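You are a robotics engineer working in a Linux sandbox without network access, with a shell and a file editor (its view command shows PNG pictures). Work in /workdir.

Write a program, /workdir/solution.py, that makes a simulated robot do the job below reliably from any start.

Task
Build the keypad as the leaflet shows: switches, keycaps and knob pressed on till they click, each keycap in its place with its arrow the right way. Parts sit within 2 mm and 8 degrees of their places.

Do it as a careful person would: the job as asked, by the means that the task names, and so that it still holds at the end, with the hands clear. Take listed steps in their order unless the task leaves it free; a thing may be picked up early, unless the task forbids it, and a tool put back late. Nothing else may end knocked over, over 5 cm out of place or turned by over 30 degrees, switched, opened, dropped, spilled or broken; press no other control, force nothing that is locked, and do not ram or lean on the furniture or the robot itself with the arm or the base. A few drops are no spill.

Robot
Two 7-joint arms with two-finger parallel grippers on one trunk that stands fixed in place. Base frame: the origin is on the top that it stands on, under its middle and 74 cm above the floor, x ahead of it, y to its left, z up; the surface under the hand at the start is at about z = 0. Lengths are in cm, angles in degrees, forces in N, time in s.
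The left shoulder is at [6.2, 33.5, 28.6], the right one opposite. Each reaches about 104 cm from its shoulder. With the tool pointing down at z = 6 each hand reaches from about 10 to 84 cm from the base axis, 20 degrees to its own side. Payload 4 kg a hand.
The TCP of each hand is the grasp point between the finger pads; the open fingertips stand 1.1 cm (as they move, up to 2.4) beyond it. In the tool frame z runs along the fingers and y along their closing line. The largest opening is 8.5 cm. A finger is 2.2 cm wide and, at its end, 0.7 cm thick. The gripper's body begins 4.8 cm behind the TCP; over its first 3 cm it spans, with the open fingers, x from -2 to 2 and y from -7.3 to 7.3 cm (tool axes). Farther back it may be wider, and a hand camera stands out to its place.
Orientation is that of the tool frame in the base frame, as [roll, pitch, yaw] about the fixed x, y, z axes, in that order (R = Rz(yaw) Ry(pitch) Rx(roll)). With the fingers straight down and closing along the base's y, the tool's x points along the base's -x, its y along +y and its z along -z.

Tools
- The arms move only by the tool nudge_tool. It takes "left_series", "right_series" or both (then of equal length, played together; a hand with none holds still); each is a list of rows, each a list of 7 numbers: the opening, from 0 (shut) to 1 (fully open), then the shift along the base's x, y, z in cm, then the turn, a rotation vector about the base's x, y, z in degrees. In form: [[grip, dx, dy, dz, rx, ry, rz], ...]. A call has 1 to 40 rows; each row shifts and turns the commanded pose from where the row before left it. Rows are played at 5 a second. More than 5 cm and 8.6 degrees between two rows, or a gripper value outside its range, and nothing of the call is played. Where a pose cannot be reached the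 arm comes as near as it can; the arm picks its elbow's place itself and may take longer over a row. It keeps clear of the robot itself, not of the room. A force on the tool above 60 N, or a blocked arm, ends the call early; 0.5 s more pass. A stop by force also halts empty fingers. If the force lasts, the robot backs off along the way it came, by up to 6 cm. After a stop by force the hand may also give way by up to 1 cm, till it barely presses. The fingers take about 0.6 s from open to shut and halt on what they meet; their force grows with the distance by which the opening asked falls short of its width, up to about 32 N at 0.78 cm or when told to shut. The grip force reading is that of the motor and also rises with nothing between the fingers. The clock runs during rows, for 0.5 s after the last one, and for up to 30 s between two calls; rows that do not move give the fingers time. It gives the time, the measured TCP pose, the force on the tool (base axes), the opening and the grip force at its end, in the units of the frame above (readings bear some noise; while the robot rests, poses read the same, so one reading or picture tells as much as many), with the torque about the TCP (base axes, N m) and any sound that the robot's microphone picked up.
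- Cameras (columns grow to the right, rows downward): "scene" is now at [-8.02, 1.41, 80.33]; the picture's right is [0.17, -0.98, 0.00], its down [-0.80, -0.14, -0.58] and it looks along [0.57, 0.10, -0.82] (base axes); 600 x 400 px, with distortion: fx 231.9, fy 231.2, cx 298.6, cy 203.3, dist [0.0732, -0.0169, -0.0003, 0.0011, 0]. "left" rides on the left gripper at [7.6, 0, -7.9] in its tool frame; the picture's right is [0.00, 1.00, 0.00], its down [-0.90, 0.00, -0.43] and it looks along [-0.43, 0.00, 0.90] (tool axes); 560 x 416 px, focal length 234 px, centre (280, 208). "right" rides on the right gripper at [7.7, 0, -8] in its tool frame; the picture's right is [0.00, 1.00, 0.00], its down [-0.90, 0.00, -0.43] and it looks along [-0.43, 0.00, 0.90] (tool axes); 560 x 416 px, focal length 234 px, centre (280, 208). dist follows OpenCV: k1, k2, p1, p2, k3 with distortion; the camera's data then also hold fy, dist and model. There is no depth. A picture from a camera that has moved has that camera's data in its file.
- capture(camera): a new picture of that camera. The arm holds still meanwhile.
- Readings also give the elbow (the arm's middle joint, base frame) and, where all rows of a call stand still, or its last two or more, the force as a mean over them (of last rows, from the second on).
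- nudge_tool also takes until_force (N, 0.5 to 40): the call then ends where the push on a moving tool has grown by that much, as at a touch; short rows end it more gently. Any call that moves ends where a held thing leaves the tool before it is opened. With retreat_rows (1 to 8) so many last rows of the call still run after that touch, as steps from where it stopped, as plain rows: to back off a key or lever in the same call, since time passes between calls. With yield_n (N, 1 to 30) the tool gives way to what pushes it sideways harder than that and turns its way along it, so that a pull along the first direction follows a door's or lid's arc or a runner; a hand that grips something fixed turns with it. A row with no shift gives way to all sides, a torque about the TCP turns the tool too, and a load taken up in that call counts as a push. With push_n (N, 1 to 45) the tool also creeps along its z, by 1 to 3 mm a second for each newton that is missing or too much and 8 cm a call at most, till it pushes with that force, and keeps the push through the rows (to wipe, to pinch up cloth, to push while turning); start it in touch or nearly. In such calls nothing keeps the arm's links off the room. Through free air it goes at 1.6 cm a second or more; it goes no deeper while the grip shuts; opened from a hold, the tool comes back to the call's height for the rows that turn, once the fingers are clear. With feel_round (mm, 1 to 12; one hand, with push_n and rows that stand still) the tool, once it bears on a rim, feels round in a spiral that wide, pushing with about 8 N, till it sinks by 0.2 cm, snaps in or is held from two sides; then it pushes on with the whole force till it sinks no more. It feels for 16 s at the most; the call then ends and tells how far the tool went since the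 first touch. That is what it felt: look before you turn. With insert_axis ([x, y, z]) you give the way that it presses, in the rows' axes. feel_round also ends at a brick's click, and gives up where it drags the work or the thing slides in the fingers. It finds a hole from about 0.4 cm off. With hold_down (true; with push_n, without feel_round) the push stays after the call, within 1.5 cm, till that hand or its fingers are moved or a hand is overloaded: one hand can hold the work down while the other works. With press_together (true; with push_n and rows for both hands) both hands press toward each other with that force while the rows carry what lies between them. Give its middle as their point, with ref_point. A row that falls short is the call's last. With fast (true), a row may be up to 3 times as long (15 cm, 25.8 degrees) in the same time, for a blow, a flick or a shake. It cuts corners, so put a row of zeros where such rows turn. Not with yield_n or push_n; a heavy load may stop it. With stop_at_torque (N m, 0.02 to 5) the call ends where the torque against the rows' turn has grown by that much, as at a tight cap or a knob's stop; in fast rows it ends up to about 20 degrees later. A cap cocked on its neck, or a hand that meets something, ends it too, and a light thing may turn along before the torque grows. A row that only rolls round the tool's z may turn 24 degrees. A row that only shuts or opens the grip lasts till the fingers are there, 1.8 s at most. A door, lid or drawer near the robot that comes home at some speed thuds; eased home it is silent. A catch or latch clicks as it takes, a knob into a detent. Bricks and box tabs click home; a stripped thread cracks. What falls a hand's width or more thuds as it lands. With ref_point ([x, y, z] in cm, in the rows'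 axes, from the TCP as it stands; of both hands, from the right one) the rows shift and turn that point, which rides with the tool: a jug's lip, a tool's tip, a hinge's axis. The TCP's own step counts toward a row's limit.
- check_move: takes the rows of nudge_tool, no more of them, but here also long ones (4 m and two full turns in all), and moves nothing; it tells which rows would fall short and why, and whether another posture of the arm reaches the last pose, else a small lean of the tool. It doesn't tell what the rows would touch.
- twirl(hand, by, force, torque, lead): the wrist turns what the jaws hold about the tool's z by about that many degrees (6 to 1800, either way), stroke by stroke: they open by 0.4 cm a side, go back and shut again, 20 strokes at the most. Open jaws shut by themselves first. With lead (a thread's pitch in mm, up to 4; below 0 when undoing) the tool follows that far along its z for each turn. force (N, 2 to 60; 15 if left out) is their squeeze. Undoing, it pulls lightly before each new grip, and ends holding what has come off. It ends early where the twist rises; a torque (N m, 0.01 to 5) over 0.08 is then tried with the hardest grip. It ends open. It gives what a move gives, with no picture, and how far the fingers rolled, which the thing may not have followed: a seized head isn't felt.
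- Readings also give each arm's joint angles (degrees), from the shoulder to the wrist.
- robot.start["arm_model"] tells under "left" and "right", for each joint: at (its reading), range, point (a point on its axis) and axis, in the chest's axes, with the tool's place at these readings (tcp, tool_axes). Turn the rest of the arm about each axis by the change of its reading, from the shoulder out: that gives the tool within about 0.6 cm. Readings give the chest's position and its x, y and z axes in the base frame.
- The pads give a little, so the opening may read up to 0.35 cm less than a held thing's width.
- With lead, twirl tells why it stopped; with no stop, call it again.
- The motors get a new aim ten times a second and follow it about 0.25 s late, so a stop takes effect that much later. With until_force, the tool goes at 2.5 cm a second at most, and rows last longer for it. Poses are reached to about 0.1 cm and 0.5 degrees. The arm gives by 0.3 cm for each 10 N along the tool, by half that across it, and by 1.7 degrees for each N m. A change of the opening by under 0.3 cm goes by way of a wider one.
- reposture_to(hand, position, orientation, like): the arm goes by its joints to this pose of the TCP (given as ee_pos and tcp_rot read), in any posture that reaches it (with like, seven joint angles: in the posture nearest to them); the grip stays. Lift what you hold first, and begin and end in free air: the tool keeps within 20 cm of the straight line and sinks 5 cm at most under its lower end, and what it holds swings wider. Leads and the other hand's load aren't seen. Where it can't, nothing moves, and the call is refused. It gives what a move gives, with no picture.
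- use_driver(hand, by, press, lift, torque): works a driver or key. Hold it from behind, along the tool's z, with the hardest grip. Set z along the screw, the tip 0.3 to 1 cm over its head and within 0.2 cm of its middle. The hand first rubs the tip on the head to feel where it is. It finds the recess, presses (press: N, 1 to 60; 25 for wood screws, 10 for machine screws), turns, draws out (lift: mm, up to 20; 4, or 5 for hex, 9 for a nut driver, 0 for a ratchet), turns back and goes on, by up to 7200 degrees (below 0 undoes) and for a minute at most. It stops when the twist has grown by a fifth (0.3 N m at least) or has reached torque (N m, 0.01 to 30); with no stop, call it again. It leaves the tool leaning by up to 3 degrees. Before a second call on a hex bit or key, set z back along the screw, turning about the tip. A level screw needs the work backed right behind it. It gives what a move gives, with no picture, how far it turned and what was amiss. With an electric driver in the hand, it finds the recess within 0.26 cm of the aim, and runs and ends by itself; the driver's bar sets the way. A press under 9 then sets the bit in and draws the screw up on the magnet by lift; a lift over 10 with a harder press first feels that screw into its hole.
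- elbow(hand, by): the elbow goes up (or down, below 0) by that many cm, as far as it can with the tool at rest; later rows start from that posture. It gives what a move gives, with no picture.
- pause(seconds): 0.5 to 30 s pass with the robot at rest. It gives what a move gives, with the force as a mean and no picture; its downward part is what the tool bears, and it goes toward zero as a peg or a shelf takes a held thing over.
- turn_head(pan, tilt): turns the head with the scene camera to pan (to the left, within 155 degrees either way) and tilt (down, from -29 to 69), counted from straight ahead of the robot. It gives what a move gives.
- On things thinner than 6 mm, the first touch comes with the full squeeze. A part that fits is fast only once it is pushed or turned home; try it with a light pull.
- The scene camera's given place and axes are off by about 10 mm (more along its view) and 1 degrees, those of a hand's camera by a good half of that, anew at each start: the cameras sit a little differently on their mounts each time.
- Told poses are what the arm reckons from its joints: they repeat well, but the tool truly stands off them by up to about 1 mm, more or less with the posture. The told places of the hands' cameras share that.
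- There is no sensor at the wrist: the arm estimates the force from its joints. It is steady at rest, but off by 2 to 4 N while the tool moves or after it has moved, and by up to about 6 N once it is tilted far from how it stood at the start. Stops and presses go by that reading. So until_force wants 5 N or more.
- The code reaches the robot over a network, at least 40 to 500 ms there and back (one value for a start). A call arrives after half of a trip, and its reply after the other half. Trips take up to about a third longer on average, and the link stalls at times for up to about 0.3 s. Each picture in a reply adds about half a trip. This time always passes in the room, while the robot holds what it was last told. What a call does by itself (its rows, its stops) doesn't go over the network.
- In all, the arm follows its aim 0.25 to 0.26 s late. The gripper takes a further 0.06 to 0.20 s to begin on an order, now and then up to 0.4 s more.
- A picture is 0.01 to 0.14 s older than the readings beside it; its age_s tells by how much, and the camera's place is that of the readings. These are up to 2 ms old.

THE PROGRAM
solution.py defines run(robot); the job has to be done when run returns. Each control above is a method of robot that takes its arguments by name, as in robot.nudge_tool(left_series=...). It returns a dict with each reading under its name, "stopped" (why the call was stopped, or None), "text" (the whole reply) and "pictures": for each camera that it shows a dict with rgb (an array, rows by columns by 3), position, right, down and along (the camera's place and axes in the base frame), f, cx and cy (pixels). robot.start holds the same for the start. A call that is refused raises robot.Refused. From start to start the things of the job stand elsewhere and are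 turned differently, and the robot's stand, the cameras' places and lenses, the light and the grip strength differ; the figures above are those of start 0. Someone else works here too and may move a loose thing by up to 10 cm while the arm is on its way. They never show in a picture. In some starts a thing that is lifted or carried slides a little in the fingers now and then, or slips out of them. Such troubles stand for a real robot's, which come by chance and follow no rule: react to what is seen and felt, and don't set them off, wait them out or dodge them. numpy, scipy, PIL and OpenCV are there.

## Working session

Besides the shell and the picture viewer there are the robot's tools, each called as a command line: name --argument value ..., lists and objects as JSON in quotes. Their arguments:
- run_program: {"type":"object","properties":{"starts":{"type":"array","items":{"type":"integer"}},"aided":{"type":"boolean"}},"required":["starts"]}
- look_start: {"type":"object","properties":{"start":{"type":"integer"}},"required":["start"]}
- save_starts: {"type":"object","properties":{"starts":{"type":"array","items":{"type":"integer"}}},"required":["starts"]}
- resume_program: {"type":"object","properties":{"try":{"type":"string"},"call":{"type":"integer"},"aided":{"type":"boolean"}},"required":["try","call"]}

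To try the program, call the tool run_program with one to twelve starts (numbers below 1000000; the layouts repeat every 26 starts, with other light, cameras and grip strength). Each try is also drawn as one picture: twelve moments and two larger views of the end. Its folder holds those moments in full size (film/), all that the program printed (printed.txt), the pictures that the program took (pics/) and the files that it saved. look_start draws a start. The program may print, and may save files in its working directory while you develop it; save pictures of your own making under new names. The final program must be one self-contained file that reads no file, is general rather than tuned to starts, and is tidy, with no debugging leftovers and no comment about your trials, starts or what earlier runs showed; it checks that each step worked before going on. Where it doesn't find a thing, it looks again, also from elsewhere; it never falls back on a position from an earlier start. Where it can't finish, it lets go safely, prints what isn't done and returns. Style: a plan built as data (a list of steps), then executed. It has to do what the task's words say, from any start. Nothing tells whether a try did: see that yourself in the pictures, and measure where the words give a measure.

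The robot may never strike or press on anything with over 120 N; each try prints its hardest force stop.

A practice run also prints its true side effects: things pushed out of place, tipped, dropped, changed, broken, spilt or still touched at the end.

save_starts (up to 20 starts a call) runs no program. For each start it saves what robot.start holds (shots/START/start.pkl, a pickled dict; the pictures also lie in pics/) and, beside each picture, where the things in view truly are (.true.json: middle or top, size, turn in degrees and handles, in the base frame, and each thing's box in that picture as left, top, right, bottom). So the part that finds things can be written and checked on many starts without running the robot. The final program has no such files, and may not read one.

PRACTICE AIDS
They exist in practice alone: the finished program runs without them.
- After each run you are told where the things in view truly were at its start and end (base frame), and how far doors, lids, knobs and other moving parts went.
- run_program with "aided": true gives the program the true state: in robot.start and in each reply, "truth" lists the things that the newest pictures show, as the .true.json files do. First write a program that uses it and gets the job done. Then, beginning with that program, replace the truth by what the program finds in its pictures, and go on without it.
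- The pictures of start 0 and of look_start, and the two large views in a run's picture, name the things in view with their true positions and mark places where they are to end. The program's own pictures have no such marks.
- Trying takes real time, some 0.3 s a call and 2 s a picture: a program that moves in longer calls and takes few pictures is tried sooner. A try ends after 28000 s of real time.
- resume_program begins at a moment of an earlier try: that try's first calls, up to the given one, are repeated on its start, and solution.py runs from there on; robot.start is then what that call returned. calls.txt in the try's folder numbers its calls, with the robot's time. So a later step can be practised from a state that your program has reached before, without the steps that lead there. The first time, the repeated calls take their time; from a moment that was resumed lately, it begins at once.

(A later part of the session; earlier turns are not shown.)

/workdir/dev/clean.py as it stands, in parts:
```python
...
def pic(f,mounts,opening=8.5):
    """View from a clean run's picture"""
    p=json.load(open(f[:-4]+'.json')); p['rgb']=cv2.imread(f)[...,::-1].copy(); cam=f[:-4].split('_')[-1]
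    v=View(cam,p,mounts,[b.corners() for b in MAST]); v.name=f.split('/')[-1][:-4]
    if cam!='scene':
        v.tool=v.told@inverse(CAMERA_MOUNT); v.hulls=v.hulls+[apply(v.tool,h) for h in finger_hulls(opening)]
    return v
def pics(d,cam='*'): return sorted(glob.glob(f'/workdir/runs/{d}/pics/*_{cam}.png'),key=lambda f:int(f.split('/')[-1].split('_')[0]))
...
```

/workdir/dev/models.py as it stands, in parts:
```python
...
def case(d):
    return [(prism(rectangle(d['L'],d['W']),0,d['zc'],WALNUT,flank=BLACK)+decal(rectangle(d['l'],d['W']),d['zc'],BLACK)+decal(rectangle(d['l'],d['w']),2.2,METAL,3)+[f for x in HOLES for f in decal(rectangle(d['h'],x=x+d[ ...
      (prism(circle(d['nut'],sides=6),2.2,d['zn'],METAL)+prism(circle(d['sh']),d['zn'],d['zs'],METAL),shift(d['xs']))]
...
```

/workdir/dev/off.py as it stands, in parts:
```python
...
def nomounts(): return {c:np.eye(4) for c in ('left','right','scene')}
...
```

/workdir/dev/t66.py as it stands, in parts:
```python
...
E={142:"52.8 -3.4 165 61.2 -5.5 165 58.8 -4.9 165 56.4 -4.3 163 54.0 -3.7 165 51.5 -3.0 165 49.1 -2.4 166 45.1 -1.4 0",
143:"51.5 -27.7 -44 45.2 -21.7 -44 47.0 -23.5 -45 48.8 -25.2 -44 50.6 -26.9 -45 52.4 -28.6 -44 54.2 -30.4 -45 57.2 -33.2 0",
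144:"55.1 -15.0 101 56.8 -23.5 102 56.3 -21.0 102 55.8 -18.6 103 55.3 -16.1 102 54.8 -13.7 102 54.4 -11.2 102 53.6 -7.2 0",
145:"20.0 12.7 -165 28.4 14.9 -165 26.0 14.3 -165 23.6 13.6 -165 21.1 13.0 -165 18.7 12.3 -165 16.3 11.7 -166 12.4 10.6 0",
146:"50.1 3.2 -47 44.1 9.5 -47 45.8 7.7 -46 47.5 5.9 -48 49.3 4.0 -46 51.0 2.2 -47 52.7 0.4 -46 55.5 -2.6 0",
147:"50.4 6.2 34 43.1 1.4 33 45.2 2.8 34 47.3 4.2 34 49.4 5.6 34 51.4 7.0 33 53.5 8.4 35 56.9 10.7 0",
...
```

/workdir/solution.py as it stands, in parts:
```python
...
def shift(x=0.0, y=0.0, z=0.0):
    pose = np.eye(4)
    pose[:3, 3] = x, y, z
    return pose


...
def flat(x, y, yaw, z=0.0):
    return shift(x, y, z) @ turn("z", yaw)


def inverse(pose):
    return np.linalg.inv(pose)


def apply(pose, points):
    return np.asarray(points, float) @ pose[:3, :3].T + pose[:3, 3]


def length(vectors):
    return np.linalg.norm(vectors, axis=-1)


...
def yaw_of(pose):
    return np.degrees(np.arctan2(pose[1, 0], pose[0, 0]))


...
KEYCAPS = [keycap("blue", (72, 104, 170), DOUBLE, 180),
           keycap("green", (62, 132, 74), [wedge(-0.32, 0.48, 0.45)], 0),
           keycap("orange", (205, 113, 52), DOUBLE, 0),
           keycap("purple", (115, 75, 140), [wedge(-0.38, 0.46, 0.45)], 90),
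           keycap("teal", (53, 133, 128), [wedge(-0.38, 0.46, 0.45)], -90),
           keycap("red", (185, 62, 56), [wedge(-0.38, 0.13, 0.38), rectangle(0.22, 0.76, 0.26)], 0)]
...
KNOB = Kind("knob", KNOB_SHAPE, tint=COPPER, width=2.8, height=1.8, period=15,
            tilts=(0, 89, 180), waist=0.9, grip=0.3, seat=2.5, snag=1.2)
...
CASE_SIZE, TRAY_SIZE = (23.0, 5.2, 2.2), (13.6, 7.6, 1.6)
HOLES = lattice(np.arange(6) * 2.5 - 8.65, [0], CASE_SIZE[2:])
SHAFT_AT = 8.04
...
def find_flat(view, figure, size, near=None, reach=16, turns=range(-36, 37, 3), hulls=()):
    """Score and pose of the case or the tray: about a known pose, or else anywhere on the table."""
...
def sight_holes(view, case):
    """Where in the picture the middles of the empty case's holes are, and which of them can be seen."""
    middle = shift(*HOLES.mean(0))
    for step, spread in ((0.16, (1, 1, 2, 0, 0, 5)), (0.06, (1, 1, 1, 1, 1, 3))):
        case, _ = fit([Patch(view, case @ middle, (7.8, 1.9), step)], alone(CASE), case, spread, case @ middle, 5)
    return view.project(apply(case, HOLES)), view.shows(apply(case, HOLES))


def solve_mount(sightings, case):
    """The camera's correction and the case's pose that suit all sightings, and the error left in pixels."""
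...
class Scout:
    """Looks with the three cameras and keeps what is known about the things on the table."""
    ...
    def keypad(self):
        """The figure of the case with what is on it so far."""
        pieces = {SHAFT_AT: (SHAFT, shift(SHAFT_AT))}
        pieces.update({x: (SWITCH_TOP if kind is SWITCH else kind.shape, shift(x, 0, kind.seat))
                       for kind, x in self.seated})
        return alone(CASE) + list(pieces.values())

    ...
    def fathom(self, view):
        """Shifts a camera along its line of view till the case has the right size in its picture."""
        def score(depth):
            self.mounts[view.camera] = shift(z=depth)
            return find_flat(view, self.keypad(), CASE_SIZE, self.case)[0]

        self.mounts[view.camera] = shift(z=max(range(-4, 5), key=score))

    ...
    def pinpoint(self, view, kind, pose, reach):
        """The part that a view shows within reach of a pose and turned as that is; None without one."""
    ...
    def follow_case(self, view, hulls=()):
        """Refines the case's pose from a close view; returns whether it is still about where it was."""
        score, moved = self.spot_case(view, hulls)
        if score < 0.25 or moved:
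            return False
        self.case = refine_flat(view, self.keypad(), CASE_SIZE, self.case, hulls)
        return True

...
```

View /workdir/dev/g.png

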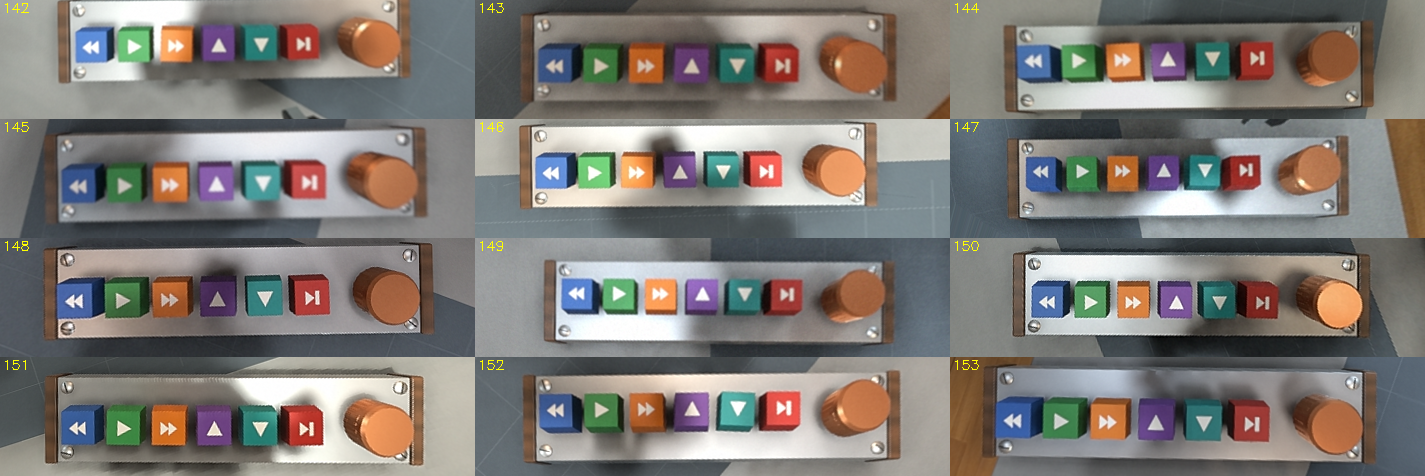

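View /workdir/dev/h.png

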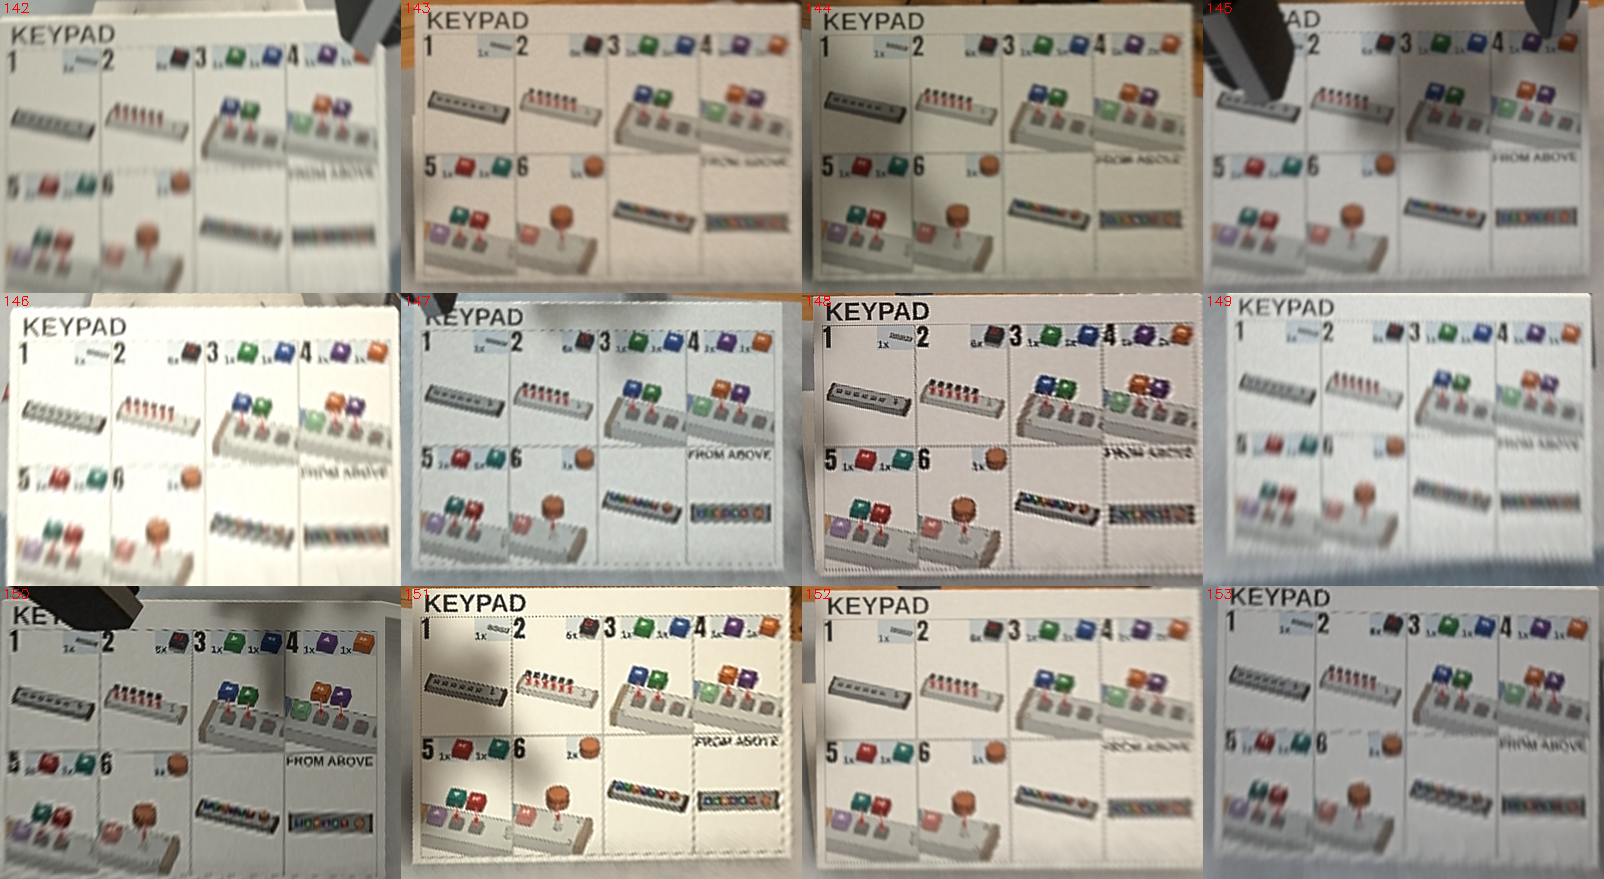

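```bash
cd /workdir && cat > dev/t67.py <<'E'
src=open('/workdir/dev/t66.py').read(); exec(src[:src.index('ims=[]')])
want=np.c_[np.r_[HOLES[:,0],SHAFT_AT],np.zeros(7)]; L=[]
for s,t in E.items():
    a=np.array(t.split(),float).reshape(-1,3); loc=lambda d:apply(inverse(flat(*(a[0]+d))),a[1:]*(1,1,0))[:,:2]
    b=np.array([.05,.05,.5]); r=least_squares(lambda d:(loc(d)-want).ravel(),np.zeros(3),bounds=(-b,b)); L.append(loc(0))
    print(s,'case pose free within its rounding: max mm %.1f'%(10*length(r.fun.reshape(-1,2)).max()))
print('mean true places',np.mean(L,0).T.round(2))
d='025_start153'; F=[f for f in pics(d) if 'scene' not in f]; hand=F[-1][:-4].split('_')[-1]; case=flat(57.6,8.3,-116); m=nomounts(); S=[]
P=pics(d,hand); first_right=int(pics(d,'right')[3].split('/')[-1][:3])
cal=P[3:8] if hand=='right' else [f for f in P if int(f.split('/')[-1].split('_')[0])<first_right][-5:]
for f in cal:
    v=pic(f,m)
    if not S: sc=Scout(None); sc.mounts=m; sc.case=case; sc.fathom(v)
    _,c=find_flat(v,sc.keypad(),CASE_SIZE,case); S.append((v,*sight_holes(v,c))); m[hand],case,e=solve_mount(S,c)
print(hand,'case at calibration',case[:2,3],round(yaw_of(case),2),'px',round(e,2))
sc.case=case; sc.seated=[*zip(KEYCAPS,HOLES[:,0]),(KNOB,SHAFT_AT)]; v=pic(F[-1],m,3.6); sc.follow_case(v)
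print('case at end',sc.case[:2,3],round(yaw_of(sc.case),2))
for k,x in sc.seated:
    seat=sc.case@shift(x,0,k.seat); p=sc.pinpoint(v,k,seat,0.8); q=inverse(seat)@p.pose; print(k.name,'mm',(10*q[:2,3]).round(1),'deg %.1f'%yaw_of(q))
E
python dev/t67.py; grep -n "#" solution.py | grep -v -- "-----" | cut -c1-130; tail -22 solution.py
```

```text
142 case pose free within its rounding: max mm 0.5
143 case pose free within its rounding: max mm 0.8
144 case pose free within its rounding: max mm 0.9
145 case pose free within its rounding: max mm 1.2
146 case pose free within its rounding: max mm 0.8
147 case pose free within its rounding: max mm 1.2
148 case pose free within its rounding: max mm 0.9
149 case pose free within its rounding: max mm 0.7
150 case pose free within its rounding: max mm 0.9
151 case pose free within its rounding: max mm 1.0
152 case pose free within its rounding: max mm 0.8
153 case pose free within its rounding: max mm 1.5
mean true places [[-8.69 -6.19 -3.7  -1.18  1.32  3.82  7.91]
 [-0.   -0.01  0.    0.01  0.01 -0.    0.02]]
right case at calibration [57.644  8.374] -116.6 px 0.15
case at end [57.632  8.358] -116.49
blue keycap mm [-0.2 -0.1] deg -0.7
green keycap mm [ 0. -0.] deg -0.3
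orange keycap mm [-0. -0.] deg -0.6
purple keycap mm [ 0.1 -0.1] deg -0.3
teal keycap mm [ 0.1 -0.2] deg 0.2
red keycap mm [ 0.1 -0.1] deg -0.0
knob mm [-0.9 -0.1] deg 0.0
499:    period: int      # it looks the same after this turn about its axis
500:    tilts: tuple     # those at which it comes to rest
501:    waist: float     # height of the middle of its flanks
502:    grip: float      # height of the fingertips over its foot while it is pressed on
503:    seat: float      # height of its foot in the finished keypad
504:    snag: float      # how far over its seat it stops when it misses
1311:    hold: np.ndarray   # the part's pose in the tool frame
1312:    rest: np.ndarray   # its pose over the place that it is taken to
1313:    work: int          # what is left to do after that
1464:PRESS = 0.45   # how far the arm is made to give when it presses: about 9 N
        builder.planner.boldness = 1.5 * attempt
        try:
            if attempt:
                builder.recover()
            step.action(*step.arguments)
            return True
        except (Setback, ValueError, cv2.error) as setback:
            print(f"{step.name}: {setback}")
    return False


def run(robot):
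    builder = Builder(robot)
    plan = make_plan(builder)
    for index, step in enumerate(plan):
        if not perform(builder, step):
            for action in (builder.recover, builder.scout.park):
                with suppress(Setback):
                    action()
            print("Not done:", "; ".join(step.name for step in plan[index:]))
            return
    print("The keypad is built.")
```

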